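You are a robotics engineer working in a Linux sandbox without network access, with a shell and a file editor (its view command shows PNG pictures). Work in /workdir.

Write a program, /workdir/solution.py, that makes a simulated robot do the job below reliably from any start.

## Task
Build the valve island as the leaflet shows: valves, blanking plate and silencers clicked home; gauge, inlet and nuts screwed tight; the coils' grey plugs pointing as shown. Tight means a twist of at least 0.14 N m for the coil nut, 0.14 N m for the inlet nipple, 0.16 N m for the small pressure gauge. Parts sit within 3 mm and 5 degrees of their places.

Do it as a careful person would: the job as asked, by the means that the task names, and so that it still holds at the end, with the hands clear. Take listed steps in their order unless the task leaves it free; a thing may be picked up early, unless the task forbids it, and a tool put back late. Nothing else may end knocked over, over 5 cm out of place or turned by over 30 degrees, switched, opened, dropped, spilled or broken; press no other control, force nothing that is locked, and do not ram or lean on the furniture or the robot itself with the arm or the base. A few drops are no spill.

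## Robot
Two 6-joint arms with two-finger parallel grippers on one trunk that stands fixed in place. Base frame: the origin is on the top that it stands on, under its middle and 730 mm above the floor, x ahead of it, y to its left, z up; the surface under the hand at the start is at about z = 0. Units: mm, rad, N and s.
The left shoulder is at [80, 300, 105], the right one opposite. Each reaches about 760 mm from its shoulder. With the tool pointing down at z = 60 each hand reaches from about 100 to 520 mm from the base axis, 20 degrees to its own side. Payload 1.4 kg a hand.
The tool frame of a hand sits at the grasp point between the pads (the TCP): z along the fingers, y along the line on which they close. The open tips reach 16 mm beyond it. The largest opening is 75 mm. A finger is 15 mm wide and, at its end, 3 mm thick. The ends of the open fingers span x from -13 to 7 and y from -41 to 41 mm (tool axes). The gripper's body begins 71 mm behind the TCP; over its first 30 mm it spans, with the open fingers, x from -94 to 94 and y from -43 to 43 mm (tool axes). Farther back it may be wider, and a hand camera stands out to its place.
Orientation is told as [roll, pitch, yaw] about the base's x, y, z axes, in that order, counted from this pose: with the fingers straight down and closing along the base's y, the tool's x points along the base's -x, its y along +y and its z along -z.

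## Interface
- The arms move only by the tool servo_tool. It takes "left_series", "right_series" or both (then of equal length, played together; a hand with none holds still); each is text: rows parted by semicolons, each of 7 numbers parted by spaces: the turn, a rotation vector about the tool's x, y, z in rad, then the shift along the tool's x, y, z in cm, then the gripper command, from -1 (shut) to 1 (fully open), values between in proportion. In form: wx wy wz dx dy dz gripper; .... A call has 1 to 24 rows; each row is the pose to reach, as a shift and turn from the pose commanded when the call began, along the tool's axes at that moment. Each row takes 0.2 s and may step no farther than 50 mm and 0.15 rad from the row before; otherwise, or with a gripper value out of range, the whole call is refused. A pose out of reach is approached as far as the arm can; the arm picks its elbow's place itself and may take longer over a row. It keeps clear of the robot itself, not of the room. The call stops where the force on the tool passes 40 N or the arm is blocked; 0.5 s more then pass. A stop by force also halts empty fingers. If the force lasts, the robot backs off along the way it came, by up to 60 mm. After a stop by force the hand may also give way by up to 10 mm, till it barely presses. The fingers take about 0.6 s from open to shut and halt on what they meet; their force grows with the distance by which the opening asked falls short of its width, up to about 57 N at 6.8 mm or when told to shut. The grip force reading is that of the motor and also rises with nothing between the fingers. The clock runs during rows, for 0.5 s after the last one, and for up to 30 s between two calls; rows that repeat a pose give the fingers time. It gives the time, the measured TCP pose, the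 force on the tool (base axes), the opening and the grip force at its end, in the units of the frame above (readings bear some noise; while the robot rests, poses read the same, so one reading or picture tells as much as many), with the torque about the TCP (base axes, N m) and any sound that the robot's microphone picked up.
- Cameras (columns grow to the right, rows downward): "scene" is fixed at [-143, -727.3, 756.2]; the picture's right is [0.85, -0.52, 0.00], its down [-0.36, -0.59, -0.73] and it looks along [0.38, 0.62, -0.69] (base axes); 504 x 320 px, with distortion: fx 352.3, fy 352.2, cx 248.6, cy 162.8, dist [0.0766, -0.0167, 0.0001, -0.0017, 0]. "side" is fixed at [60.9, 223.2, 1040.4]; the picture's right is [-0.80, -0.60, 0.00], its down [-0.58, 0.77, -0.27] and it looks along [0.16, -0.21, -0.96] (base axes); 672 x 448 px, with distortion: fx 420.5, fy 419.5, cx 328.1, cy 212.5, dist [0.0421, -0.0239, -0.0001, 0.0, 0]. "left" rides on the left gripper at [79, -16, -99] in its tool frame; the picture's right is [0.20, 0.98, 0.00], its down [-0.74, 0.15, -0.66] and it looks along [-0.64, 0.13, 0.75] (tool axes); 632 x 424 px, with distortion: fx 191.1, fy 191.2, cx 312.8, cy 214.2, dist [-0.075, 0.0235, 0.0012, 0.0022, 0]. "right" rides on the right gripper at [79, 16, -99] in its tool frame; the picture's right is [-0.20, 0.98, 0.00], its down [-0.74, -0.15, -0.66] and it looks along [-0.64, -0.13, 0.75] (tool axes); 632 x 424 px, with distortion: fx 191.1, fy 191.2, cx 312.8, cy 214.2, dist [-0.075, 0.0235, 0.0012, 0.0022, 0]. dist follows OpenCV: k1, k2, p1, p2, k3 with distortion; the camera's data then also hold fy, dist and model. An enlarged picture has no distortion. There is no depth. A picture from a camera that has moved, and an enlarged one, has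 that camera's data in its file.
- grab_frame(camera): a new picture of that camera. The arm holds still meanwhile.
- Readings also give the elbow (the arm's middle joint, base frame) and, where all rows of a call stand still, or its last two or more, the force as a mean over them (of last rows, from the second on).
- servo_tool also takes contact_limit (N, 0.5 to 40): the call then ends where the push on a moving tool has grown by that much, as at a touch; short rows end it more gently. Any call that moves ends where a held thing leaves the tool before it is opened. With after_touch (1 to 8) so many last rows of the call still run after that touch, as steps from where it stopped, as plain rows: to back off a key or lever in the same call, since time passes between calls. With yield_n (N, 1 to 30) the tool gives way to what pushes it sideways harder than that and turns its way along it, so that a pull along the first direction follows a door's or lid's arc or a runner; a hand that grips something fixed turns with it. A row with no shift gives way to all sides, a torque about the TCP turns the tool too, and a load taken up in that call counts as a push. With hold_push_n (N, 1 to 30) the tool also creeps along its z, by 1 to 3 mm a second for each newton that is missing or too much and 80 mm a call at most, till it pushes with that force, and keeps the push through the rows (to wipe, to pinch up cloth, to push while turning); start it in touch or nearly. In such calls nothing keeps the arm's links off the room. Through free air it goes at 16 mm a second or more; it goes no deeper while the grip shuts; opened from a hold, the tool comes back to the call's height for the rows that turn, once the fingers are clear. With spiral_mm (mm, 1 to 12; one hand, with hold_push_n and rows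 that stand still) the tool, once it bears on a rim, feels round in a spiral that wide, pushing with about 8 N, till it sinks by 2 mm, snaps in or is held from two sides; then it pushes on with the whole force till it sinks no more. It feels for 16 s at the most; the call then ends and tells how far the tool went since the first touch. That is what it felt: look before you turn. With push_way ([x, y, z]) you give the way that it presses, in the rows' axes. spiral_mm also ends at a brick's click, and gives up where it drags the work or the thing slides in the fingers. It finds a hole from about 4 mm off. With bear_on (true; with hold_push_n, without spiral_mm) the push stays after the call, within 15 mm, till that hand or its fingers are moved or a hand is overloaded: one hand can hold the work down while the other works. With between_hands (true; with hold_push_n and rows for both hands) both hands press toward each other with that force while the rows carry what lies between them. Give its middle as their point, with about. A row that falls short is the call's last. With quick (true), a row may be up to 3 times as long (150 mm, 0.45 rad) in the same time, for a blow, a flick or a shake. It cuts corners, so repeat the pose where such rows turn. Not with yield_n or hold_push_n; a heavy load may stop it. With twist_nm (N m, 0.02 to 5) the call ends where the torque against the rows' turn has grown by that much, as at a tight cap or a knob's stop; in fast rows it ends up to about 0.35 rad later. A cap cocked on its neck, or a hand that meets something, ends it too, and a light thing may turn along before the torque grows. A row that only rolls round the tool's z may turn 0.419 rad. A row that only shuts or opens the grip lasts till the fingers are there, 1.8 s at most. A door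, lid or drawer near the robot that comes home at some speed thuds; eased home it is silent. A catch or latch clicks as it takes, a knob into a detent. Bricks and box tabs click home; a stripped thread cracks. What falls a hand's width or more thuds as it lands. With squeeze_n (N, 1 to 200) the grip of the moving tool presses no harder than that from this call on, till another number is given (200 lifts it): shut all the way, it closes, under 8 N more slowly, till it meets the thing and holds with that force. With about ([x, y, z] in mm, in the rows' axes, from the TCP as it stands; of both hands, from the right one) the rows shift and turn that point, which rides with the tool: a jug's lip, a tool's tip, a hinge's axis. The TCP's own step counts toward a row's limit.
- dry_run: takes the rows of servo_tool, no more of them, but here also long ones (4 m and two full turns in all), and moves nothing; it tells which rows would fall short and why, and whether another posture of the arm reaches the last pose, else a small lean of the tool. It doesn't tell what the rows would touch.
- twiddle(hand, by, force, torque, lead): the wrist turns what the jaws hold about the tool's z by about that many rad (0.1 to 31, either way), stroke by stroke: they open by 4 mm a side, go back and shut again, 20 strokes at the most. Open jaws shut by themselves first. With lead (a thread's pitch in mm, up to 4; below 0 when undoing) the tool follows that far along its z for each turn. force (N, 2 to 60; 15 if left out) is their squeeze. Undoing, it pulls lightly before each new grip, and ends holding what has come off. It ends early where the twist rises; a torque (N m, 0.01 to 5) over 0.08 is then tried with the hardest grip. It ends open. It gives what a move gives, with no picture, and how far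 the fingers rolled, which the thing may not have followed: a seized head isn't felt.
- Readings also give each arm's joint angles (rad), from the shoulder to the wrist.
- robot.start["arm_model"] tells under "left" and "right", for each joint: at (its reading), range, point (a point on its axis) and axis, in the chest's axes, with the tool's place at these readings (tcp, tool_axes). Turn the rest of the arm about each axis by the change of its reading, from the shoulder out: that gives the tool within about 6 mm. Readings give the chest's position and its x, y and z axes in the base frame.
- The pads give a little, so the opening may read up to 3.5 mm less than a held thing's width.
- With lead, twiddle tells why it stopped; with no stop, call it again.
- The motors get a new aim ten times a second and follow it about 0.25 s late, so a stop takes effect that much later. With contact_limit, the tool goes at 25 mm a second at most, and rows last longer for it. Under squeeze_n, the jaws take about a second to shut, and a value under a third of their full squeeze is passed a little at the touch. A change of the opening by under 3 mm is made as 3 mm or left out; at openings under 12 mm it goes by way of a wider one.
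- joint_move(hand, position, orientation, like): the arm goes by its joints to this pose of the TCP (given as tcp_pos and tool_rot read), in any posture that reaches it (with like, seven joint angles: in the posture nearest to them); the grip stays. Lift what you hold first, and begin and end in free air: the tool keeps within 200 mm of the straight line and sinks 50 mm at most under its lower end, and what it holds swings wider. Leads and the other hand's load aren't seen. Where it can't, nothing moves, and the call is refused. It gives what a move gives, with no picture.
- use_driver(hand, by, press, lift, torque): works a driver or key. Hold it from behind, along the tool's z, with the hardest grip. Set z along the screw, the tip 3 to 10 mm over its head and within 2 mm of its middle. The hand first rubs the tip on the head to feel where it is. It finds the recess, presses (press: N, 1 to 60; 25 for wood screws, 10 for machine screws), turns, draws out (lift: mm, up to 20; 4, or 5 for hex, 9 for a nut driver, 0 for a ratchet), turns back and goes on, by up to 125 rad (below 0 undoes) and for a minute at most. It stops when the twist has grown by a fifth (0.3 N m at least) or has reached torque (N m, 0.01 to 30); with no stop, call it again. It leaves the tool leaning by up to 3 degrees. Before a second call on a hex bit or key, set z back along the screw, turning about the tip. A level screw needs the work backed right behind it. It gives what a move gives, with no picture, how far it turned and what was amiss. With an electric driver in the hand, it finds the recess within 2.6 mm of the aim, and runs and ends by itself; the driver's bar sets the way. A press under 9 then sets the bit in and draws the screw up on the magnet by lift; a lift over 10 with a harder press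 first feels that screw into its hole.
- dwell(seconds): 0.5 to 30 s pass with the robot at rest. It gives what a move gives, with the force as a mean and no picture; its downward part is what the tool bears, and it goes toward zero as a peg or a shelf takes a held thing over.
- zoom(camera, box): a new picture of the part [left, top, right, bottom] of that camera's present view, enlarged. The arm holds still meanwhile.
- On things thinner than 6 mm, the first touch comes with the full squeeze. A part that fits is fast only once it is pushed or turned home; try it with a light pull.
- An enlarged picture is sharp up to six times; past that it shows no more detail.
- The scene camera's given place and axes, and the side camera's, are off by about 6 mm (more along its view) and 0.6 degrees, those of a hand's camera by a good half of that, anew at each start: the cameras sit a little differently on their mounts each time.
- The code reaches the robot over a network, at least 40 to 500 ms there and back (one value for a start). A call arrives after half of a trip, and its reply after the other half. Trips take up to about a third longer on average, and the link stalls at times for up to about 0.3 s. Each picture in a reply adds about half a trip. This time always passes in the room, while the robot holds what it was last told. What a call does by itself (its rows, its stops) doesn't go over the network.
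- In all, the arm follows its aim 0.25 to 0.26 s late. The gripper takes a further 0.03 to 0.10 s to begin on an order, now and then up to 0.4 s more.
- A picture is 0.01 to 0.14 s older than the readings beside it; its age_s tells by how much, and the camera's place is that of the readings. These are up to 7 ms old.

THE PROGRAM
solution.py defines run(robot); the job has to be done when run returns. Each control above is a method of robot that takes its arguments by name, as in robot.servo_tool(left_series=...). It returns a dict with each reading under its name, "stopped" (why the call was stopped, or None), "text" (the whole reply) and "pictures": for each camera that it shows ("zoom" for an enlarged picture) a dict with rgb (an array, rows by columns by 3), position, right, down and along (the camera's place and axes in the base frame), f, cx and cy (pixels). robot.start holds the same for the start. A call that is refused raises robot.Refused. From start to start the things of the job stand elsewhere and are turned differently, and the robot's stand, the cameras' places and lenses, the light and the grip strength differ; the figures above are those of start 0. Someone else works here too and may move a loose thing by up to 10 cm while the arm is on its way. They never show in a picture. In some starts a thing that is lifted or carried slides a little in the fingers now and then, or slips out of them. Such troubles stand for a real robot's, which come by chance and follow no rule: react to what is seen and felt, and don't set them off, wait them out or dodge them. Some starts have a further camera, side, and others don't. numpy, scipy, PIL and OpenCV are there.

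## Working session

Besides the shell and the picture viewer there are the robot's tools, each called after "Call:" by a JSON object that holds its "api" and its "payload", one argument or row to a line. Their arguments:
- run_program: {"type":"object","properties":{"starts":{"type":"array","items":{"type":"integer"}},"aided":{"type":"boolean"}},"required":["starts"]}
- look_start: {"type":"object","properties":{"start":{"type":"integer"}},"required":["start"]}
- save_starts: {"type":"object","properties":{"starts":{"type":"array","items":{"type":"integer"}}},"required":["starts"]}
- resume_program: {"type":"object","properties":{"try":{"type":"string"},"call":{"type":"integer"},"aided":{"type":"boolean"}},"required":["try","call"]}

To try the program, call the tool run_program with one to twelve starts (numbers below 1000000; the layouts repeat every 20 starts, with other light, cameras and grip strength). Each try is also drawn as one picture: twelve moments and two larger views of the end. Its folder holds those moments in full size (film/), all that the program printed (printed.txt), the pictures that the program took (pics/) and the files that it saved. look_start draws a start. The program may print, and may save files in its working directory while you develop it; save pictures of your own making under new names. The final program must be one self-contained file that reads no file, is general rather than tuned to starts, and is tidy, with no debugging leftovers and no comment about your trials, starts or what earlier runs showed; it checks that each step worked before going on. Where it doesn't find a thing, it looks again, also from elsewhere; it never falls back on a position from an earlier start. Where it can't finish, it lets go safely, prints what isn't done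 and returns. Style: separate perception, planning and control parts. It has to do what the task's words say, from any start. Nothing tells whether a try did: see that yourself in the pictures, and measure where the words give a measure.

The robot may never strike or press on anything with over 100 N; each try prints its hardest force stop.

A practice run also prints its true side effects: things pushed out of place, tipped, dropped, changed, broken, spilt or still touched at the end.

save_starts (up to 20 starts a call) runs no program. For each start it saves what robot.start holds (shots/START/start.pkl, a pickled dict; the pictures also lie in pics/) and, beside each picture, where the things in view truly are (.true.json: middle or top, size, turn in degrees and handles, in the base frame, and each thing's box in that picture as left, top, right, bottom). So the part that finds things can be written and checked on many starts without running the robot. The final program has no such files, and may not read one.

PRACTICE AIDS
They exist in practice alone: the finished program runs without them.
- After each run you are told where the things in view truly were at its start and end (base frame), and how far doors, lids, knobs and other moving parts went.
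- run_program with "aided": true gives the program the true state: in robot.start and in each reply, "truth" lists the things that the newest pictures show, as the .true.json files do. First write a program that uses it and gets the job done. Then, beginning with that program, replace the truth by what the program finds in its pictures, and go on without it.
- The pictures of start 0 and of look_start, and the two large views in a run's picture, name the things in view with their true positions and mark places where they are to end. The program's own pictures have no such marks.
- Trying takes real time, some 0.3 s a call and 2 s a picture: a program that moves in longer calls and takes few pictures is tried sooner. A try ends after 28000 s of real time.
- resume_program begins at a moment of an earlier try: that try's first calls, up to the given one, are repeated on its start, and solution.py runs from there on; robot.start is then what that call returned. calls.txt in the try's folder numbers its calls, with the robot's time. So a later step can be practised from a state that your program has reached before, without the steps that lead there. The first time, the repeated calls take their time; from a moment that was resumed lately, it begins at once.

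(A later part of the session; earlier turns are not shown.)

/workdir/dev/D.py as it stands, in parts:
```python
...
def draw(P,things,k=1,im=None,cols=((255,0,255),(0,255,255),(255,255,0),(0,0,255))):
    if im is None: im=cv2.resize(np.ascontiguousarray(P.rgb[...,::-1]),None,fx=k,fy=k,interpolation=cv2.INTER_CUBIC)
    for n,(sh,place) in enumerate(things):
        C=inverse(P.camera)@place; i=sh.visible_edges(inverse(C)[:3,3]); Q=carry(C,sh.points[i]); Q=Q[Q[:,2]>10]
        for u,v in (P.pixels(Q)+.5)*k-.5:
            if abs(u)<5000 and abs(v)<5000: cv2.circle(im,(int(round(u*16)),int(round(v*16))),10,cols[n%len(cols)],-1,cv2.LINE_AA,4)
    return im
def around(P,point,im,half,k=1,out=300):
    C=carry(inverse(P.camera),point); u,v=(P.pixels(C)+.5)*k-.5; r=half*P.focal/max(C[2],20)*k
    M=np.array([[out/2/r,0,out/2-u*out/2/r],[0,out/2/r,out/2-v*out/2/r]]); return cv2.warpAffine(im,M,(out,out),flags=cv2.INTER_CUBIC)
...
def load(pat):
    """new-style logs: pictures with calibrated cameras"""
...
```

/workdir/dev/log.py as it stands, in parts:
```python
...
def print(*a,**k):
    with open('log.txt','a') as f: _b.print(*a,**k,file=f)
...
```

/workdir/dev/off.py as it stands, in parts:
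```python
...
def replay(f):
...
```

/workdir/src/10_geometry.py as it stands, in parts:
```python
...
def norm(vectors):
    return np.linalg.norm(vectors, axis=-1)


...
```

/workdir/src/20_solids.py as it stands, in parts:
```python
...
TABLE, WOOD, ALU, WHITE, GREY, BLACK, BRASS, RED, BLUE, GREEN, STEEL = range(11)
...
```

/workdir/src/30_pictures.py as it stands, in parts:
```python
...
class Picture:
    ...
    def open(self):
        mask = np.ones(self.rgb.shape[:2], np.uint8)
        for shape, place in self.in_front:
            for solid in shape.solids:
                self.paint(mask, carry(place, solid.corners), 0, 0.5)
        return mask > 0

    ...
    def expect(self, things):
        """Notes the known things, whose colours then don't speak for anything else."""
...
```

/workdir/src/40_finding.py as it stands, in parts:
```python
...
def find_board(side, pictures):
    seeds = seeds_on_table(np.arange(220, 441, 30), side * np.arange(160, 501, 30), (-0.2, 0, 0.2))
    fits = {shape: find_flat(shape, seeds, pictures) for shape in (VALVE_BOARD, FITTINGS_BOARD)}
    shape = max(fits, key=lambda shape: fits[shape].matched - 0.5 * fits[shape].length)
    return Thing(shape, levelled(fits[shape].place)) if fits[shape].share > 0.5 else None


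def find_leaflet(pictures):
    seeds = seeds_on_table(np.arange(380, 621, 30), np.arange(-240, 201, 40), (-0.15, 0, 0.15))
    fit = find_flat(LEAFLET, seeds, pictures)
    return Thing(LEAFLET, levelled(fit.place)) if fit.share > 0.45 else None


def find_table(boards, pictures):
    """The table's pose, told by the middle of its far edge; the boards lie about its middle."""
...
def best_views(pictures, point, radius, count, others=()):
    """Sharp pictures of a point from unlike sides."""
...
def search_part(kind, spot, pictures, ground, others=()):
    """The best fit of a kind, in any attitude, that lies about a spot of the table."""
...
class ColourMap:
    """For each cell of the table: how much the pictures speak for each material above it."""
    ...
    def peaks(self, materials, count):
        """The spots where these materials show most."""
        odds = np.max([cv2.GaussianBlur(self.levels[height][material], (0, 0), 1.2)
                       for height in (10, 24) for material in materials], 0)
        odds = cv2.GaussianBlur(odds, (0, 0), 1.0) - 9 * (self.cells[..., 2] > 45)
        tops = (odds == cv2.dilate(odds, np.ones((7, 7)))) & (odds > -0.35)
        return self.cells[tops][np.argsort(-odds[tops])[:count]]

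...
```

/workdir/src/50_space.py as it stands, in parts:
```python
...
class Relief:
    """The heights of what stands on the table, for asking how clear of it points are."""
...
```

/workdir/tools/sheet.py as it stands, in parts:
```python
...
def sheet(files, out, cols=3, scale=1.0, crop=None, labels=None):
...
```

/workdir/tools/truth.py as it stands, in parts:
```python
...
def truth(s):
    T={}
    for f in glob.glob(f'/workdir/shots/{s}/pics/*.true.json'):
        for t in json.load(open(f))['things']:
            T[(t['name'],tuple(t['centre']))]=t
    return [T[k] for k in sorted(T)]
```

```bash
cd /workdir && cat dev/S.py dev/D.py dev/log.py dev/e4.py dev/off.py dev/both.sh build.py
```

```text
import glob as _g
for _f in sorted(_g.glob('/workdir/src/*.py')): exec(compile(open(_f).read(),_f,'exec'),globals())
np.set_printoptions(precision=3,suppress=True,linewidth=170)
"""dev helpers"""
import sys,pickle,glob,time; sys.path[:0]=['/workdir/tools','/workdir/dev']
from S import *
import S as SRC
from sheet import sheet
from truth import truth
FOOT={'left':np.array([60,300,0.]),'right':np.array([60,-300,0.])}
def read_pose(r,h): return pose(Rotation.from_euler('xyz',r[h+'_tool_rot']).as_matrix(),r[h+'_tcp_pos'])@TOOL_DOWN
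def cam_of(p):
    u,_,vt=np.linalg.svd(np.array([p['right'],p['down'],p['along']],float).T); return pose(u@vt,p['position'])
def load_old(pat):
    out=[]
    for f in sorted(glob.glob(pat)):
        D=pickle.load(open(f,'rb')); L=D['log']
        for l in L:
            l['run']=f; l['start']=D['start']
            if l['pic']['rgb'].ndim<3: l['pic']['rgb']=cv2.imdecode(l['pic']['rgb'],1)
        for h in('left','right'):
            ls=[l for l in L if l['hand']==h]
            if not ls: continue
            g=white_balance([D['start']['pictures'][h]['rgb']]+[l['pic']['rgb'] for l in ls[:12]])
            for l in ls:
                l['P']=P=Picture(l['pic'],cam_of(l['pic']),g); l['T']=read_pose(l['r'],h); l['q']=backward(FOOT[h],l['T'])
                gap=l['r'][h+'_finger_gap']; P.in_front=[(Shape(finger_solids(gap),spacing=20),inverse(P.camera)@l['T'])]
        out+=L
    return out
def draw(P,things,k=1,im=None,cols=((255,0,255),(0,255,255),(255,255,0),(0,0,255))):
    if im is None: im=cv2.resize(np.ascontiguousarray(P.rgb[...,::-1]),None,fx=k,fy=k,interpolation=cv2.INTER_CUBIC)
    for n,(sh,place) in enumerate(things):
        C=inverse(P.camera)@place; i=sh.visible_edges(inverse(C)[:3,3]); Q=carry(C,sh.points[i]); Q=Q[Q[:,2]>10]
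        for u,v in (P.pixels(Q)+.5)*k-.5:
            if abs(u)<5000 and abs(v)<5000: cv2.circle(im,(int(round(u*16)),int(round(v*16))),10,cols[n%len(cols)],-1,cv2.LINE_AA,4)
    return im
def around(P,point,im,half,k=1,out=300):
    C=carry(inverse(P.camera),point); u,v=(P.pixels(C)+.5)*k-.5; r=half*P.focal/max(C[2],20)*k
    M=np.array([[out/2/r,0,out/2-u*out/2/r],[0,out/2/r,out/2-v*out/2/r]]); return cv2.warpAffine(im,M,(out,out),flags=cv2.INTER_CUBIC)
def bundle(make,par,views,widths=(.5,.3,.2,.15,.15),fixed=(),prior=None,verbose=True,free=True):
    """views: [picture, place, others]"""
    par=dict(par); names=[k for k in par if k not in fixed]; prior=information(20,.3) if prior is None else prior
    for w in widths:
        sh=make(par,None); dP=[]
        for k in names:
            q=dict(par); q[k]+=0.001; s2=make(q,sh.counts); dP.append((s2.points-sh.points)/0.001)
        dP=np.array(dP); n=len(names); terms=[EdgeMatch(sh,v[1],v[0],w,v[2]) for v in views]
        for t in terms:
            if t.length: t.rates=np.c_[t.rates,np.einsum('knj,nj->nk',dP[:,t.shown],t.pull)]
        d=[np.zeros(6) for v in views]; x=np.zeros(n)
        for _ in range(5):
            Hs=np.eye(n)/2**2; bs=-x/2**2; keep=[]; scs=[]
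            for t,di in zip(terms,d):
                if not t.length: keep.append(None); continue
                H,b,m=t.equations(np.r_[di,x]); scs.append(m/t.length)
                A=np.linalg.inv(H[:6,:6]+prior); b[:6]-=prior@di; Hs+=H[6:,6:]-H[6:,:6]@A@H[:6,6:]; bs+=b[6:]-H[6:,:6]@A@b[:6]; keep.append((A,H[:6,6:],b[:6]))
            dx=np.linalg.solve(Hs,bs); x+=dx
            for di,kp in zip(d,keep):
                if kp: di+=kp[0]@(kp[2]-kp[1]@dx)
        if free:
            for v,di in zip(views,d): v[1]=v[1]@as_pose(di)
        for k,xi in zip(names,x): par[k]+=xi
    if verbose: print(round(np.mean(scs),3),{k:round(float(par[k]),2) for k in names})
    return par
def load(pat):
    """new-style logs: pictures with calibrated cameras"""
    out=[]
    for f in sorted(glob.glob(pat)):
        D=pickle.load(open(f,'rb')); res=[l for l in D['log'] if l['tag']=='result'][-1]; L=[l for l in D['log'] if 'pic' in l]
        s=int(f.split('start')[1].split('/')[0])
        for l in L: l['pic']['rgb']=cv2.imdecode(l['pic']['rgb'],1)
        for i,h in enumerate(('left','right')):
            ls=[l for l in L if l['hand']==h]; g=white_balance([l['pic']['rgb'] for l in ls[:14]])
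            for l in ls:
                l.update(run=f,s=s,res=res,i=i); l['q']=backward(FOOT[h],read_pose(l['r'],h)); l['T']=forward(FOOT[h],l['q']+res['errors'][i])
                l['P']=P=Picture(l['pic'],l['T']@res['mounts'][i],g); P.in_front=[(Shape(finger_solids(l['r'][h+'_finger_gap']),spacing=50),inverse(res['mounts'][i]))]
        out+=L
    return out
import pickle, time
LOG=[]
def keep(tag,arm,P=None,**k):
    r={a:b for a,b in arm.reply.items() if a not in('pictures',)}
    d=dict(tag=tag,hand=arm.hand,r=r,aim=arm.aim.copy(),**k)
    if P is not None:
        d['pic']=dict(P.data); d['pic']['rgb']=cv2.imencode('.png',P.rgb)[1]
    LOG.append(d); return P
def dump(robot,name='parts.pkl'): pickle.dump(dict(log=LOG,start=robot.start),open(name,'wb'))
def P_(a,r,phi,z,roll,lean=0,side=0):
    return shift(*a.foot)@turn(Z,-a.side*phi)@shift(r,0,z)@turn(Y,-lean)@turn(X,side)@turn(Z,roll)@TOOL_DOWN
def looking(a,eye,target,spin=0):
    """tool pose with the camera at eye, looking at target, tool pointing down-forward"""
    z=unit(np.array(target,float)-eye); x=unit(np.cross(z,Z)); 
    C=pose(np.array([x,np.cross(z,x),z]).T,eye)@turn(Z,spin); return C@inverse(a.mount)
import builtins as _b
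def print(*a,**k):
    with open('log.txt','a') as f: _b.print(*a,**k,file=f)
np.set_printoptions(precision=3,suppress=True,linewidth=170)
@dataclass(eq=False)
class Thing:
    shape: Shape
    place: np.ndarray
RIM=Shape([prism(ALU,rectangle(-146,146,-50,50),0,9),prism(ALU,rectangle(-142,142,-34,34),9,TOP),prism(TABLE,rectangle(-166,166,-70,70),-1,0)],folds=2,spacing=50)
rng=np.random.default_rng(0)
def find_manifold(P,near=None):
    if near is None:
        seeds=on_table(*np.array(np.meshgrid(np.arange(170,431,30),np.arange(-190,131,30),np.arange(10)*np.pi/10)).reshape(3,-1))
    else: seeds=near@as_pose(rng.normal(size=(100,6))*[15,15,5,.02,.02,.05])
    pen=lambda T: 100*((T[:,2,3]/15)**2+(tilt_of(T)/.06)**2)
    T,sc=climb(RIM,seeds,[P],[(80,2,1),(20,24,1),(6,60,.5),(4,100,.25)],(10,.06),rng,pen)
    F=[fit_edges(MANIFOLD,a@turn(Z,b)@shift(d,0,0),[P],(10,6,3,1.5,.7),information(30,.1)) for a in T for b in((0,np.pi) if near is None else (0,)) for d in(0,)]
    if near is not None: F+=[fit_edges(MANIFOLD,near,[P],w,information(30,.1)) for w in((10,6,3,1.5,.7,.4),(3,1.5,.7,.4))]
    f=max(F,key=lambda f:f.matched-.35*f.length)
    return fit_edges(MANIFOLD,f.place,[P],(.7,.4),information(30,.1))
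def snap(a,point=None,span=60):
    P=a.shoot(point,span); P.in_front=[(hand_shape(a.gap,a.side),inverse(a.mount))]; P.in_front[0][0].solids=P.in_front[0][0].solids[:-2]; return P
def spread_out(J,n,first):
    ch=[int(np.argmin(norm(J-first)))]; d=norm((J-J[ch[0]])*[2,2,2,1.5,1.5,1])
    while len(ch)<n: ch.append(int(d.argmax())); d=np.minimum(d,norm((J-J[ch[-1]])*[2,2,2,1.5,1.5,1]))
    return ch
def tour(J,idx,start):
    idx=list(idx); out=[]
    while idx:
        k=min(idx,key=lambda i:norm(J[i]-start)); idx.remove(k); out.append(k); start=J[k]
    return out

import os,sys
sys.path.insert(0,'/workdir/tools')
from truth import truth
def run(robot):
    TR=truth(int(os.getcwd().split('start')[-1])%20)
    b=[t for t in TR if 'board' in t['name']][0]; yc=b['centre'][1]-310*np.sign(b['centre'][1])
    arms=[Arm(robot,'left'),Arm(robot,'right')]
    man=Thing(MANIFOLD,None); I=np.eye(4)
    unknown=[(Shape([prism(BLACK,rectangle(100,800,-800,800),0,80),prism(BLACK,rectangle(b['centre'][0]+140,800,yc-220,yc+220),0,280),lathe(BLACK,(100,0),(100,900)),
       prism(BLACK,rectangle(-200,800,yc+605,900),0,900),prism(BLACK,rectangle(-200,800,-900,yc-600),0,900),prism(BLACK,rectangle(640,900,-900,900),0,900)],spacing=500),I)]
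    def relief(a):
        o=arms[1-arms.index(a)]; return Relief(unknown+[(Shape([prism(BLACK,rectangle(-60,300,-90,90),0,600)],spacing=500),shift(*o.foot)@turn(Z,o.aim[0]))])
    def go(a,q,R):
        p=plan_path(a,q,R)
        if p is None: print('no path'); return False
        r=a.follow(p,hold=2)
        if r['stopped'] or 'leant' in r['text']: print('STOP',a.hand,a.joints,r['text'][-250:])
        return True
    def wide(a):
        d=robot.zoom(camera=a.hand,box=[66,0,566,332])['pictures']['zoom']; P=Picture(d,a.tool@a.mount,a.gains); P.data=d; keep('wide',a,P)
    park=lambda a: folded(a.side*.2)
    try:
        for a in arms: a.swing(park(a),hold=2)
        pics={}
        for a in arms:
            a.swing(folded(-a.side*.2),hold=2); fp=[]
            for g in(20,75):
                a.set_opening(g); fp.insert(0,(keep('fingers',a,a.shoot(carry(a.tool,[0,0,-8]),42)),a.gap))
            a.mount=find_mount(fp,a.given_mount); print(a.hand,'mount',between(inverse(a.given_mount),inverse(a.mount)).round(3))
            a.swing(a.joints_for(P_(a,215,.95,200,0)),hold=2); pics[a]=keep('over',a,snap(a))
            a.swing(a.joints_for(P_(a,250,.7,230,0,.35)),hold=2); wide(a)
            a.swing(a.joints_for(P_(a,230,0,230,0,.2)),hold=2); wide(a)
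            a.swing(park(a))
            a.gains=pics[a].gains=white_balance([a.lens['rgb'],pics[a].rgb,fp[0][0].rgb])
        cal=Calibration(arms)
        fits={a:find_manifold(pics[a]) for a in arms}; print([round(f.share,2) for f in fits.values()],[f.place[:3,3].round() for f in fits.values()])
        man.place=max(fits.values(),key=lambda f:f.share).place
        for a in arms:
            if fits[a].share>.65 and MANIFOLD.apart(fits[a].place,man.place)<90: cal.add(pics[a],man,fits[a])
        cal.solve()
        for a in arms:
            R=relief(a); J=[];TG=[]
            for x in(-60,60):
              for d in(200,270):
                tg=carry(man.place,[x,0,TOP]); j,s=viewpoints(a,tg,d,R,(.2,.5,.8)); J+=list(j); TG+=[tg]*len(j)
            J=np.array(J); print(len(J))
            for k in tour(J,spread_out(J,9,a.aim),a.aim):
                if not go(a,J[k],R): continue
                P=keep('cal',a,snap(a,TG[k],90)); f=find_manifold(P,man.place); d=between(man.place,f.place)
                if f.share>.6: cal.add(P,man,f); tr=cal.solve()
                print('  %.2f'%f.share,d[:3].round(1),d[3:].round(3),round(tr[-1],2))
            go(a,park(a),R)
        print(tr.round(2)); print('RES',[a.errors.round(3) for a in arms],man.place[:3,3],np.degrees(yaw_of(man.place)),[(t['centre'],t['yaw']) for t in TR if 'manif' in t['name']])
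        LOG.append(dict(tag='result',errors=[a.errors for a in arms],mounts=[a.mount for a in arms],fmounts=cal.mounts,man=man.place))
        for a in arms:
            R=relief(a); J=[];TG=[]
            for x in(b['centre'][0]-85,b['centre'][0]+95):
              for y in(100,240,380,500):
                tg=np.array([x,yc+a.side*y,10.]); j,s=viewpoints(a,tg,270,R,(.25,.5,.75))
                if not len(j): print('no view',tg); continue
                bb=(len(J)*1.1)%np.pi; u=np.array([np.cos(bb),np.sin(bb),0])
                for sg in(1,-1):
                    k=np.argmin(norm(s-unit(Z+.55*sg*u))+.05*np.abs(j[:,5])); J.append(j[k]); TG.append((tg,125,'survey'))
            for t in TR:
                if 'board' in t['name'] or 'manif' in t['name'] or (t['centre'][1]-yc)*a.side<0: continue
                tg=np.array(t['centre']); j,s=viewpoints(a,tg,200,R,(.3,.6,.85))
                if not len(j): print('no view',tg); continue
                k=rng.integers(len(j)); k2=np.argmax(norm(s-s[k]))
                for i in(k,k2): J.append(j[i]); TG.append((tg,42,t['name']))
            J=np.array(J)
            for k in tour(J,range(len(J)),a.aim):
                if go(a,J[k],R): keep(TG[k][2],a,snap(a,*TG[k][:2]),target=TG[k][0])
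            go(a,park(a),R)
    finally: dump(robot)
import sys; sys.path[:0]=['dev']
from D import *
import types
np.set_printoptions(precision=2,suppress=True,linewidth=170)
def mid(p): return carry(p.place,(p.shape.corners.min(0)+p.shape.corners.max(0))/2)
def replay(f):
    D=pickle.load(open(f,'rb')); rb=types.SimpleNamespace(start=D['start']); arms=[Arm(rb,'left'),Arm(rb,'right')]; res=[l for l in D['log'] if l['tag']=='result'][-1]
    L=[l for l in D['log'] if 'pic' in l]
    for l in L: l['pic']['rgb']=cv2.imdecode(l['pic']['rgb'],1)
    for i,a in enumerate(arms):
        a.mount=res['fmounts'][i]; ls=[l for l in L if l['hand']==a.hand]; a.gains=white_balance([l['pic']['rgb'] for l in ls[:5]])
        for l in ls:
            a.note(l['r']); l['P']=P=Picture(l['pic'],forward(a.base,a.joints+res['errors'][i])@res['mounts'][i],a.gains); P.arm,P.joints=a,a.joints.copy()
            h=hand_shape(a.gap,a.side); h.solids=h.solids[:-2]; P.in_front=[(h,inverse(a.mount))]
    man=Thing(MANIFOLD,res['man']); cal=Calibration(arms)
    for l in L:
        if l['tag'] in('cal','over'):
            f=find_manifold(l['P'],man.place)
            if f.share>.6: cal.add(l['P'],man,f)
    def solve():
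        t=cal.solve()
        for l in L: P=l['P']; P.camera=P.arm.tool_at(P.joints)@P.arm.mount
        return t
    solve(); return arms,L,man,cal,solve
if __name__=='__main__':
  for s in map(int,sys.argv[1:]):
    t0=time.time(); arms,L,man,cal,solve=replay(glob.glob(f'runs/01[3-9]_start{s}/parts.pkl')[-1]); TR=truth(s%20); t1=time.time()
    W=[l['P'] for l in L if l['tag']=='wide']; SV=[l['P'] for l in L if l['tag']=='survey']
    B=[find_board(a.side,[p for p in W if p.arm is a]) for a in arms]; lf=find_leaflet(W); t2=time.time()
    for P in SV+W:
        for b in B:
            g=fit_edges(b.shape,b.place,[P],(5,3,1.5,.8),information(8,.03))
            if g.length>400 and g.share>.55: cal.add(P,b,g)
    tr=solve(); tb=find_table(B,W); t3=time.time()
    print(s)
    0 and print(s,'man',man.place[:2,3],[t['centre'][:2] for t in TR if 'manif' in t['name']],'boards',[(b.shape is VALVE_BOARD,b.place[:2,3]) for b in B],'leaf',lf.place[:2,3],'table',tb.place[:2,3]-B[0].place[:2,3],len(tr),np.percentile(tr,[10,50]))
    fixed=[man,lf,*B]; ground=Relief(fixed)
    for P in SV: P.expect(fixed)
    cm=ColourMap(SV,ground,(115,tb.place[1,3]-610),(620,tb.place[1,3]+610)); t4=time.time()
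    ch,found=find_parts({k:k.count for k in KINDS},SV,cm,ground,fixed); t5=time.time()
    fit={id(t):f for t,f in found}; used=set(); E=[]
    for t in TR:
        if max(t['size'])>100: continue
        c=[p for p in ch if p.kind.name.split()[-1] in t['name'].split()[-1] and norm(mid(p)-t['centre'])<14]
        if not c: print('   MISS',t['name'],t['centre'],t['tilt'],[(p.kind.name,round(f.share,2),round(f.colour,2)) for p,f in found if norm(mid(p)-t['centre'])<25]); continue
        p=c[0]; used.add(id(p)); dt=np.degrees(tilt_of(p.place))-t['tilt']; f=fit[id(p)]; E.append([*(mid(p)-t['centre']),f.share,f.colour])
        if p.kind is NUT_KIND: dt=min(abs(dt),abs(180-np.degrees(tilt_of(p.place))-t['tilt']))
        if abs(dt)>8: print('   TILT',t['name'],t['centre'],t['tilt'],round(dt))
    for p in ch:
        if id(p) not in used: print('   FALSE',p.kind.name,mid(p),round(fit[id(p)].share,2),round(fit[id(p)].colour,2))
    E=np.array(E); print('   err',E.mean(0)[:3],np.abs(E[:,:3]).max(0),'min share/col',E[:,3:].min(0),'times',np.diff([t0,t1,t2,t3,t4,t5]).round())
    pickle.dump(([(p.kind.name,p.place) for p in ch],[t.place for t in fixed],tb.place,cm.clutter()),open(f'/tmp/scene{s}.pkl','wb'))
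export OMP_NUM_THREADS=1 OPENBLAS_NUM_THREADS=1
(python $1 $2 > /tmp/o1 2>&1 & python $1 $3 > /tmp/o2 2>&1; wait); cat /tmp/o1 /tmp/o2 | sed 's/array//g; s/np.float..//g'
import glob,sys
def text(extra=()):
    return '\n\n'.join(open(f).read().rstrip('\n')+'\n' for f in sorted(glob.glob('/workdir/src/*.py'))+list(extra))
if __name__=='__main__':
    open('/workdir/solution.py','w').write(text(sys.argv[1:]))
```

View /workdir/start0/pics/000_side.png

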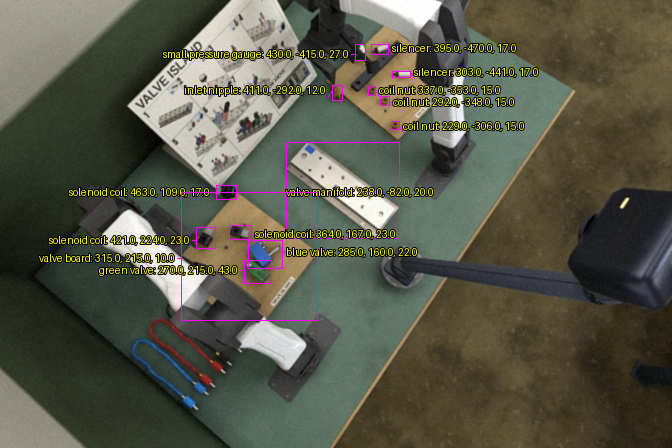

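```bash
cd /workdir && time bash dev/both.sh dev/off.py "20 21 22 23" "24 25 26 27"; cat tools/truth.py tools/sheet.py; ls tools
```

```text
20
   TILT coil nut [292.0, -348.0, 15.0] 0 61
   MISS green valve [270.0, 215.0, 43.0] 0 []
   MISS inlet nipple [411.0, -292.0, 12.0] 84 []
   err [ 0.69 -0.46 -1.16] [2.18 1.72 2.79] min share/col [0.5  0.43] times [ 2.  1.  1.  1. 13.]
21
   MISS green valve [320.0, 215.0, 43.0] 0 []
   err [-0.33 -3.98 -1.42] [3.19 8.74 2.86] min share/col [0.69 0.39] times [ 2.  1.  1.  1. 10.]
22
   MISS blue valve [276.0, 187.0, 43.0] 0 []
   TILT coil nut [261.0, -279.0, 15.0] 0 14
   MISS inlet nipple [381.0, -476.0, 19.0] 90 []
   MISS red valve [202.0, 362.0, 22.0] 90 []
   err [-0.6   0.23 -1.78] [2.33 1.32 3.56] min share/col [0.61 0.51] times [ 2.  1.  1.  1. 10.]
23
   MISS blue valve [326.0, 199.0, 22.0] 90 []
   MISS coil nut [344.0, -224.0, 15.0] 0 []
   MISS red valve [281.0, 389.0, 22.0] 90 []
   err [ 0.46 -0.32 -0.6 ] [1.64 1.51 1.89] min share/col [0.67 0.44] times [1. 1. 1. 1. 9.]
24
   MISS blanking plate [201.0, -406.0, 17.0] 0 [('gauge', (0.57), (0.96)), ('coil', (0.46), (0.89)), ('blanking plate', (0.44), (0.84))]
   MISS blue valve [220.0, 245.0, 43.0] 0 []
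   MISS green valve [220.0, 315.0, 43.0] 0 []
   FALSE blanking plate [110.08 333.24  19.7 ] 0.71 0.89
   err [-0.64  0.44 -0.42] [1.79 2.15 1.98] min share/col [0.78 0.35] times [ 2.  1.  1.  1. 11.]
25
   MISS inlet nipple [427.0, -238.0, 10.0] 90 [('coil nut', (0.47), (0.66))]
   err [ 0.25 -0.48 -0.87] [2.39 2.58 2.02] min share/col [0.55 0.45] times [ 2.  1.  1.  1. 11.]
26
   MISS blue valve [270.0, 195.0, 43.0] 0 []
   MISS coil nut [206.0, -308.0, 15.0] 0 []
   MISS coil nut [247.0, -207.0, 6.0] 0 []
   MISS coil nut [279.0, -480.0, 15.0] 0 []
   MISS green valve [235.0, 261.0, 22.0] 90 []
   err [-0.55  0.44 -2.18] [2.35 1.85 4.04] min share/col [0.56 0.46] times [1. 1. 1. 1. 9.]
27
   MISS blue valve [320.0, 245.0, 43.0] 0 []
   MISS coil nut [310.0, -152.0, 6.0] 0 []
   err [ 0.1   0.18 -1.07] [1.98 2.81 3.16] min share/col [0.6  0.35] times [ 1.  1.  1.  1. 10.]
import json,glob
def truth(s):
    T={}
    for f in glob.glob(f'/workdir/shots/{s}/pics/*.true.json'):
        for t in json.load(open(f))['things']:
            T[(t['name'],tuple(t['centre']))]=t
    return [T[k] for k in sorted(T)]
import sys, cv2, numpy as np
def sheet(files, out, cols=3, scale=1.0, crop=None, labels=None):
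    ims=[]
    for i,f in enumerate(files):
        im=cv2.imread(f) if isinstance(f,str) else f
        if im is None: im=np.zeros((50,50,3),np.uint8)
        if crop: im=im[crop[1]:crop[3],crop[0]:crop[2]]
        im=cv2.resize(im,None,fx=scale,fy=scale,interpolation=cv2.INTER_CUBIC if scale>1 else cv2.INTER_AREA)
        lab=labels[i] if labels else (f[-30:] if isinstance(f,str) else str(i))
        im=im.copy()
        cv2.putText(im,lab,(3,14),cv2.FONT_HERSHEY_SIMPLEX,0.45,(0,255,255),1)
        ims.append(im)
    h=max(i.shape[0] for i in ims); w=max(i.shape[1] for i in ims)
    rows=(len(ims)+cols-1)//cols
    S=np.zeros((rows*h,cols*w,3),np.uint8)
    for k,im in enumerate(ims):
        S[k//cols*h:k//cols*h+im.shape[0],k%cols*w:k%cols*w+im.shape[1]]=im
    cv2.imwrite(out,S)
if __name__=='__main__':
    sheet(sys.argv[4:],sys.argv[1],int(sys.argv[2]),float(sys.argv[3]))
__pycache__
sheet.py
truth.py
real	0m58.780s
user	1m54.692s
sys	0m0.875s
```

```bash
cd /workdir && cat > dev/dbg1.py <<'E'
import sys; sys.path[:0]=['dev']
from off import *
ims=[];lab=[]
for s,names in ((26,('blue valve','coil nut','green valve')),(22,('inlet nipple','red valve'))):
    arms,L,man,cal,solve=replay(glob.glob(f'runs/01[3-9]_start{s}/parts.pkl')[-1]); TR=truth(s%20)
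    W=[l['P'] for l in L if l['tag']=='wide']; SV=[l['P'] for l in L if l['tag']=='survey']
    B=[find_board(a.side,[p for p in W if p.arm is a]) for a in arms]; lf=find_leaflet(W)
    fixed=[man,lf,*B]; ground=Relief(fixed); tb=find_table(B,W)
    for P in SV: P.expect(fixed)
    cm=ColourMap(SV,ground,(115,tb.place[1,3]-610),(620,tb.place[1,3]+610))
    for t in TR:
        if t['name'] not in names: continue
        kind=[k for k in KINDS if k.name==t['name']][0]; c=np.array(t['centre'])
        pk=cm.peaks(kind.colours,12); d=norm(pk[:,:2]-c[:2]); spot=pk[d.argmin()]
        near=[th for th in fixed if norm(th.centre-spot)<th.shape.radius+60]
        views=best_views(SV,spot+12*Z,12,4,near); f=search_part(kind,spot,views,ground,near)
        print(s,t['name'],c,'peak',d.argmin(),len(pk),d.min().round(),spot[2],len(views),round(f.share,2),round(f.colour,2),round(f.score))
        for P in views: ims.append(around(P,c,draw(P,[(kind.shape,f.place)],2),45,2,200)); lab.append('')
sheet(ims,'v/a.png',8,1,labels=lab)
E
python dev/dbg1.py
```

```text
26 blue valve [270. 195.  43.] peak 0 8 9.0 9.0 4 0.0 0.0 0
26 coil nut [ 206. -308.   15.] peak 1 12 4.0 9.0 4 0.76 0.3 512
26 coil nut [ 247. -207.    6.] peak 2 12 3.0 0.0 4 0.0 0.0 0
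26 coil nut [ 279. -480.   15.] peak 3 12 4.0 9.0 4 0.0 0.0 0
26 green valve [235. 261.  22.] peak 0 12 16.0 9.0 4 0.8 0.35 2154
22 inlet nipple [ 381. -476.   19.] peak 3 7 2.0 9.0 4 0.0 0.0 0
22 red valve [202. 362.  22.] peak 0 9 22.0 0.0 4 0.52 0.49 1473
```

View /workdir/v/a.png

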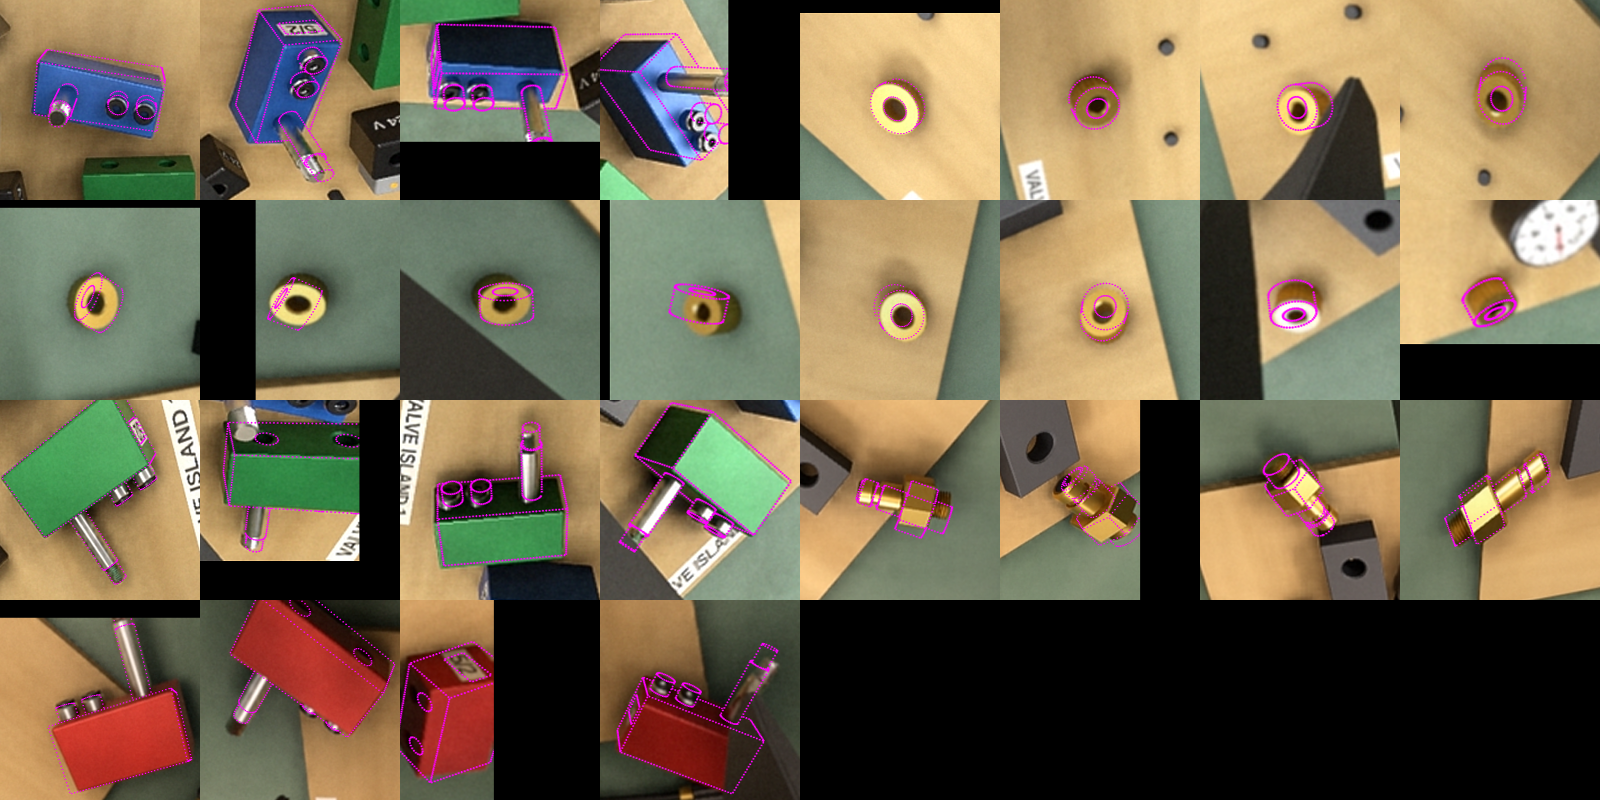

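```bash
cd /workdir && cat dev/palette.py dev/gmm.py dev/m_parts.py | cut -c1-260
```

```text
import sys; sys.path[:0]=['dev']
from m_parts import *
rng=np.random.default_rng(0); SAM={m:[] for m in range(10)}
SH=dict(solenoid=COIL,plate=PLATE,nut=NUT,silencer=SILENCER,nipple=NIPPLE,gauge=GAUGE,b=valve_shape(BLUE),r=valve_shape(RED),g=valve_shape(GREEN))
SURF={}
def sample(P,sh,T,n=150,others=()):
    if id(sh) not in SURF: SURF[id(sh)]=sh.surface(4000)
    p,nr,m,_=SURF[id(sh)]; C=inverse(P.camera)@T; eye=inverse(C)[:3,3]; c=(nr*unit(eye-p)).sum(1)
    k=np.flatnonzero((rng.random(len(p))<c)&(m<10)); k=k[~sh.hides(p[k]+.3*nr[k],eye)]
    e=sh.points[sh.visible_edges(eye)]; mask=np.ones(P.rgb.shape[:2],np.uint8)
    for u,v in P.pixels(carry(C,e)):
        if abs(u)<3000 and abs(v)<3000: cv2.circle(mask,(int(u),int(v)),2,0,-1)
    loc=carry(C,p[k]); uv=P.pixels(loc); ok=P.holds(uv)&(loc[:,2]>20); k=k[ok]; i=np.rint(uv[ok]).astype(int); ok=P.open[i[:,1],i[:,0]]&(mask[i[:,1],i[:,0]]>0)
    for sh2,T2 in others: ok&=~sh2.hides(carry(inverse(T2)@T,p[k]),carry(inverse(T2),P.camera[:3,3]),4)
    f=colour_features((P.smooth*P.gains)[i[ok,1],i[ok,0]]); m=m[k[ok]]
    for mm in np.unique(m): x=f[m==mm]; SAM[mm].append(x[rng.permutation(len(x))[:n]])
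FITS={k:iter(pickle.load(open(f'/tmp/fit_{k}.pkl','rb'))[1]) for k in G}
GROUND=Shape([prism(TABLE,R(100,620,-560,480),-1,0)],spacing=500)
for s in range(20,28):
    L=load(f'runs/013_start{s}/parts.pkl'); M=to_mine(L[0]); TR=truth(s%20)
    blobs=[(Shape([lathe(BLACK,(max(t['size'])*1.1,0),(max(t['size'])*1.1,t['foot_top_z'][1]),sides=8)],spacing=500),M@shift(*t['centre'][:2],0)) for t in TR if max(t['size'])<100]
    b=[t for t in TR if 'board' in t['name']][0]; yc=b['centre'][1]-310*np.sign(b['centre'][1]); B=[]
    for sg,sh in((1,VALVE_BOARD),(-1,FITTINGS_BOARD)):
        Ps=[l['P'] for l in L if l['tag']=='survey' and l['i']==(sg<0)]
        f=max((fit_edges(sh,M@shift(b['centre'][0]+dx,yc+sg*310+dy,0),Ps[::2],(20,12,6,3,1.5),information([30,30,5],[.02,.02,.1])) for dx,dy in((0,0),(-20,-20),(20,20))),key=lambda f:f.share); B.append((sh,f.place))
    fixed=B+[(MANIFOLD,L[0]['res']['man']),(Shape([prism(BLACK,R(110,900,-600,-100),0,300),prism(BLACK,R(-150,100,130,400),0,15)],spacing=500),B[0][1])]
    for l in L:
        P=l['P']
        for k in G:
            if k in l['tag']:
                v=next(FITS[k])
                if v[4]>.62: sample(P,SH[l['tag'][0] if k=='valve' else k],v[3])
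        if l['tag'] in('survey','wide'):
            sample(P,GROUND,np.eye(4),150,blobs+fixed)
            for sh,T in B: sample(P,sh,T,100,blobs)
        if l['tag']=='cal': sample(P,MANIFOLD,l['res']['man'],100)
        P.__dict__.pop('smooth',None)
SAM={m:np.concatenate(v) for m,v in SAM.items()}; pickle.dump(SAM,open('/tmp/sam.pkl','wb')); print({m:len(v) for m,v in SAM.items()})
import sys; sys.path[:0]=['dev']
from D import *
SAM=pickle.load(open('/tmp/sam.pkl','rb')); rng=np.random.default_rng(0); names='TABLE WOOD ALU WHITE GREY BLACK BRASS RED BLUE GREEN'.split(); rows=[]
for m,K in zip(range(10),(3,2,3,2,3,3,4,3,3,3)):
    x=SAM[m]; x=x[rng.permutation(len(x))[:20000]]; best=None
    for rep in range(4):
        mu=x[rng.integers(len(x),size=K)]; sd=np.tile(x.std(0),(K,1)); w=np.ones(K)/K
        for it in range(60):
            p=w*np.exp(-.5*(((x[:,None]-mu)/sd)**2).sum(2))/sd.prod(1)/15.75; tot=p.sum(1)+.04; r=p/tot[:,None]
            n=r.sum(0)+1e-6; w=n/n.sum(); mu=r.T@x/n[:,None]; sd=np.sqrt(np.einsum('nk,nkj->kj',r,(x[:,None]-mu)**2)/n[:,None]+np.array([.015,.02,.1])**2)
        if best is None or np.log(tot).mean()>best[0]: best=np.log(tot).mean(),w,mu,sd,r.sum()/len(x)
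    _,w,mu,sd,cov=best
    for k in np.argsort(-w): rows.append('    (%s, %.2f, %.2f, %.2f, %.2f, %.3f, %.3f, %.2f),'%(names[m],w[k],*mu[k],*sd[k]))
print('\n'.join(rows))
s=open('src/30_pictures.py').read(); a=s.index('PALETTE = [\n')+12; b=s.index(']\nODD_COLOUR')
open('src/30_pictures.py','w').write(s[:a]+'\n'.join(rows)+'\n'+s[b:])
import sys; sys.path[:0]=['dev']
from D import *
np.set_printoptions(precision=2,suppress=True,linewidth=170)
R=rectangle
def hexa(af): return ring(af/np.cos(np.pi/6),6)
def valve(p,counts=None,m=BLUE):
    S=[prism(m,R(-p['w'],p['w'],-p['l'],p['l']),0,p['h']),lathe(STEEL,(p['d'],p['h']),(p['d'],p['s1']),at=(0,p['ys']),sides=16),lathe(STEEL,(p['dt'],p['s1']),(p['dt'],p['top']),at=(0,p['ys']),sides=16)]
    S+=[lathe(STEEL,(p['df'],p['h']),(p['df'],p['hf']),at=(0,y),sides=16) for y in(p['y1'],p['y2'])]
    M=[disc(STEEL,p['dh'],0,y,0,True) for y in(-p['yh'],p['yh'])]+[Mark(R(-p['lw'],p['lw'],p['l0'],p['l1']),shift(0,-p['l'],0)@turn(X,np.pi/2),WHITE)]
    return Shape(S,M,1.5,counts=counts)
def coil(p,counts=None):
    S=[prism(BLACK,R(-p['w'],p['w'],-p['l'],p['l']),0,p['h']),prism(GREY,R(-p['pw'],p['pw'],p['l'],p['pl']),p['p0'],p['p1'])]
    return Shape(S,[disc(STEEL,p['d'],0,0,p['h']),disc(STEEL,p['d'],0,0,0,True),disc(STEEL,p['dl'],0,p['yl'],p['p1'])],1.5,counts=counts)
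def plate(p,counts=None): return Shape([prism(BLACK,R(-p['w'],p['w'],-p['l'],p['l']),0,p['h'])],[],1.5,2,counts=counts)
def nut(p,counts=None): return Shape([lathe(BRASS,(p['d'],0),(p['d'],p['h']))],[disc(STEEL,p['b'],0,0,p['h']),disc(STEEL,p['b'],0,0,0,True)],1.5,24,counts=counts)
def silencer(p,counts=None):
    return Shape([lathe(BLACK,(p['ds'],0),(p['ds'],p['z1']),sides=16),lathe(BLACK,(p['dc'],p['z1']),(p['dc'],p['z2'])),lathe(WHITE,(p['d'],p['z2']),(p['d'],p['z3']),(p['dt'],p['h']))],[],1.5,24,counts=counts)
def nipple(p,counts=None):
    return Shape([lathe(BRASS,(p['dt'],0),(p['dt'],p['z1'])),prism(BRASS,hexa(p['af']),p['z1'],p['z2']),lathe(BRASS,(p['d'],p['z2']),(p['d'],p['g0'])),lathe(BRASS,(p['dg'],p['g0']),(p['dg'],p['g1'])),lathe(BRASS,(p['d'],p['g1']),(p['d'],p['z3']),(p['de'],p['h'
def gauge(p,counts=None):
    return Shape([lathe(BRASS,(p['dt'],0),(p['dt'],p['z1']),sides=16),prism(BRASS,hexa(p['af']),p['z1'],p['z2']),lathe(BLACK,(p['d0'],p['z2']),(p['d'],p['z3']),(p['d'],p['z4']),(p['d1'],p['h']),sides=36)],[Mark(ring(p['dd'],36),shift(0,0,p['h']),WHITE)],1.5,6,
G=dict(valve=(valve,dict(w=12.3,l=28.8,h=30,d=8,dt=7.5,s1=58,top=67,ys=15,df=10,hf=37,y1=-8,y2=-21,dh=9,yh=15,lw=8,l0=12,l1=23),('top','l')),
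 solenoid=(coil,dict(w=11.6,l=13.6,h=27.6,pw=9,pl=29.6,p0=4,p1=24,d=10,dl=4,yl=22),('h',)),plate=(plate,dict(w=12.3,l=28.8,h=15.8),('l',)),
 nut=(nut,dict(d=20.6,h=12,b=8.6),('h',)),silencer=(silencer,dict(ds=6,z1=12,dc=16,z2=18,d=15,z3=47.5,dt=11,h=50),('h',)),
 nipple=(nipple,dict(dt=13,z1=8,af=20,z2=20,d=12,g0=31,dg=9,g1=34,z3=40.5,de=10,h=42),('h',)),
 gauge=(gauge,dict(dt=9.7,z1=8,af=14,z2=15,d0=36,d=40,z3=17,z4=33.5,d1=37,h=35,dd=34),('d',)))
def to_mine(l):
    t=[t for t in truth(l['s']%20) if 'manif' in t['name']][0]
    return l['res']['man']@inverse(on_table(*t['centre'][:2],np.radians(t['yaw'])))
def seeds_for(sh,t,M,n=24):
    tilt=np.radians(t['tilt']); a,b=np.meshgrid(circle_steps(n),circle_steps(12 if sh.folds>2 or t['tilt']%90 else 4) if t['tilt']%180 else [0])
    Rr=turn(Z,a.ravel())@turn(X,tilt)@turn(Z,b.ravel()); return pose(position=carry(M,t['centre']))@Rr@pose(position=-sh.centre)
if __name__=='__main__':
  L=load('runs/013_start2[0-7]/parts.pkl'); rng=np.random.default_rng(0); OUT={}
  for k in sys.argv[1].split(','):
    make,par,fixed=G[k]; V=[]
    for l in L:
        if k not in l['tag']: continue
        t=min(truth(l['s']%20),key=lambda t:norm(t['centre']-l['target']))
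        sh=make(par,None,{'b':BLUE,'r':RED,'g':GREEN}[l['tag'][0]]) if k=='valve' else make(par)
        se=seeds_for(sh,t,to_mine(l)); c=carry(se[0],sh.centre)
        pen=lambda T:3*norm(carry(T,[sh.centre])[:,0]-c)**2/8+300*(tilt_of(T)-np.radians(t['tilt']))**2
        T,sc=climb(sh,se,[l['P']],[(30,10,1),(10,40,.6),(5,60,.3)],(5,.15),rng,pen)
        if k=='nipple': T=np.r_[T,T[:2]@pose(position=sh.centre)@turn(X,np.pi)@pose(position=-sh.centre)]
        f=max((fit_edges(sh,s,[l['P']],(3,1.5,.8,.4),information(6,.15)) for s in T),key=lambda f:f.matched-.35*f.length)
        V.append([l['P'],f.place,[],f.share,l,t])
    print(k,len(V),np.percentile([v[3] for v in V],[10,25,50,90]))
    good=[v for v in V if v[3]>np.percentile([v[3] for v in V],30)]
    par=bundle(make,par,good,(.6,.4,.3,.3,.25,.25),fixed=fixed,prior=information(3,.1)); sh=make(par)
    print('   centre err',np.array([carry(inverse(to_mine(v[4]))@v[1],sh.centre)-v[5]['centre'] for v in good]).std(0),np.array([carry(inverse(to_mine(v[4]))@v[1],sh.centre)-v[5]['centre'] for v in good]).mean(0))
    OUT[k]=[around(v[0],carry(v[1],sh.centre),draw(v[0],[(sh,v[1])],1),sh.radius*1.1,1,280) for v in good[::max(1,len(good)//5)][:5]]
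    pickle.dump((par,[(v[4]['run'],v[0].centre,v[0].camera,v[1],v[3],v[4]['tag']) for v in V]),open(f'/tmp/fit_{k}.pkl','wb'))
  sheet(sum(OUT.values(),[]),sys.argv[2],5,1)
```

```bash
cd /workdir && cat > dev/dbg2.py <<'E'
import sys; sys.path[:0]=['dev']
from D import *
SAM=pickle.load(open('/tmp/sam.pkl','rb')); names='TABLE WOOD ALU WHITE GREY BLACK BRASS RED BLUE GREEN'.split(); ims=[];lab=[]
for a,b,ra,rb in((0,1,(-1.5,1.8),(-1.8,1.1)),(2,1,(2.2,5.8),(-1.8,1.1)),(2,0,(2.2,5.8),(-1.5,1.8))):
  for m in (1,3,5,6,7,8,9):
    im=np.zeros((220,220,3),np.float32)
    for mm,ch in((m,(0,1,2)),(0,(1,)),(1,(2,))):
        H=np.histogram2d(SAM[mm][:,b],SAM[mm][:,a],220,[rb,ra])[0][::-1]; H=np.log1p(H/len(SAM[mm])*30000)/4
        for c in ch: im[...,c]=np.maximum(im[...,c],H*(1 if mm==m else .6))
    ims.append((im.clip(0,1)*255).astype(np.uint8)); lab.append(names[m]+' %d %d'%(a,b))
sheet(ims,'v/a.png',7,1,labels=lab); print({m:len(v) for m,v in SAM.items()})
E
python dev/dbg2.py
```

```text
{0: 29502, 1: 30422, 2: 14000, 3: 8024, 4: 4594, 5: 20462, 6: 8284, 7: 2100, 8: 2956, 9: 2100}
```

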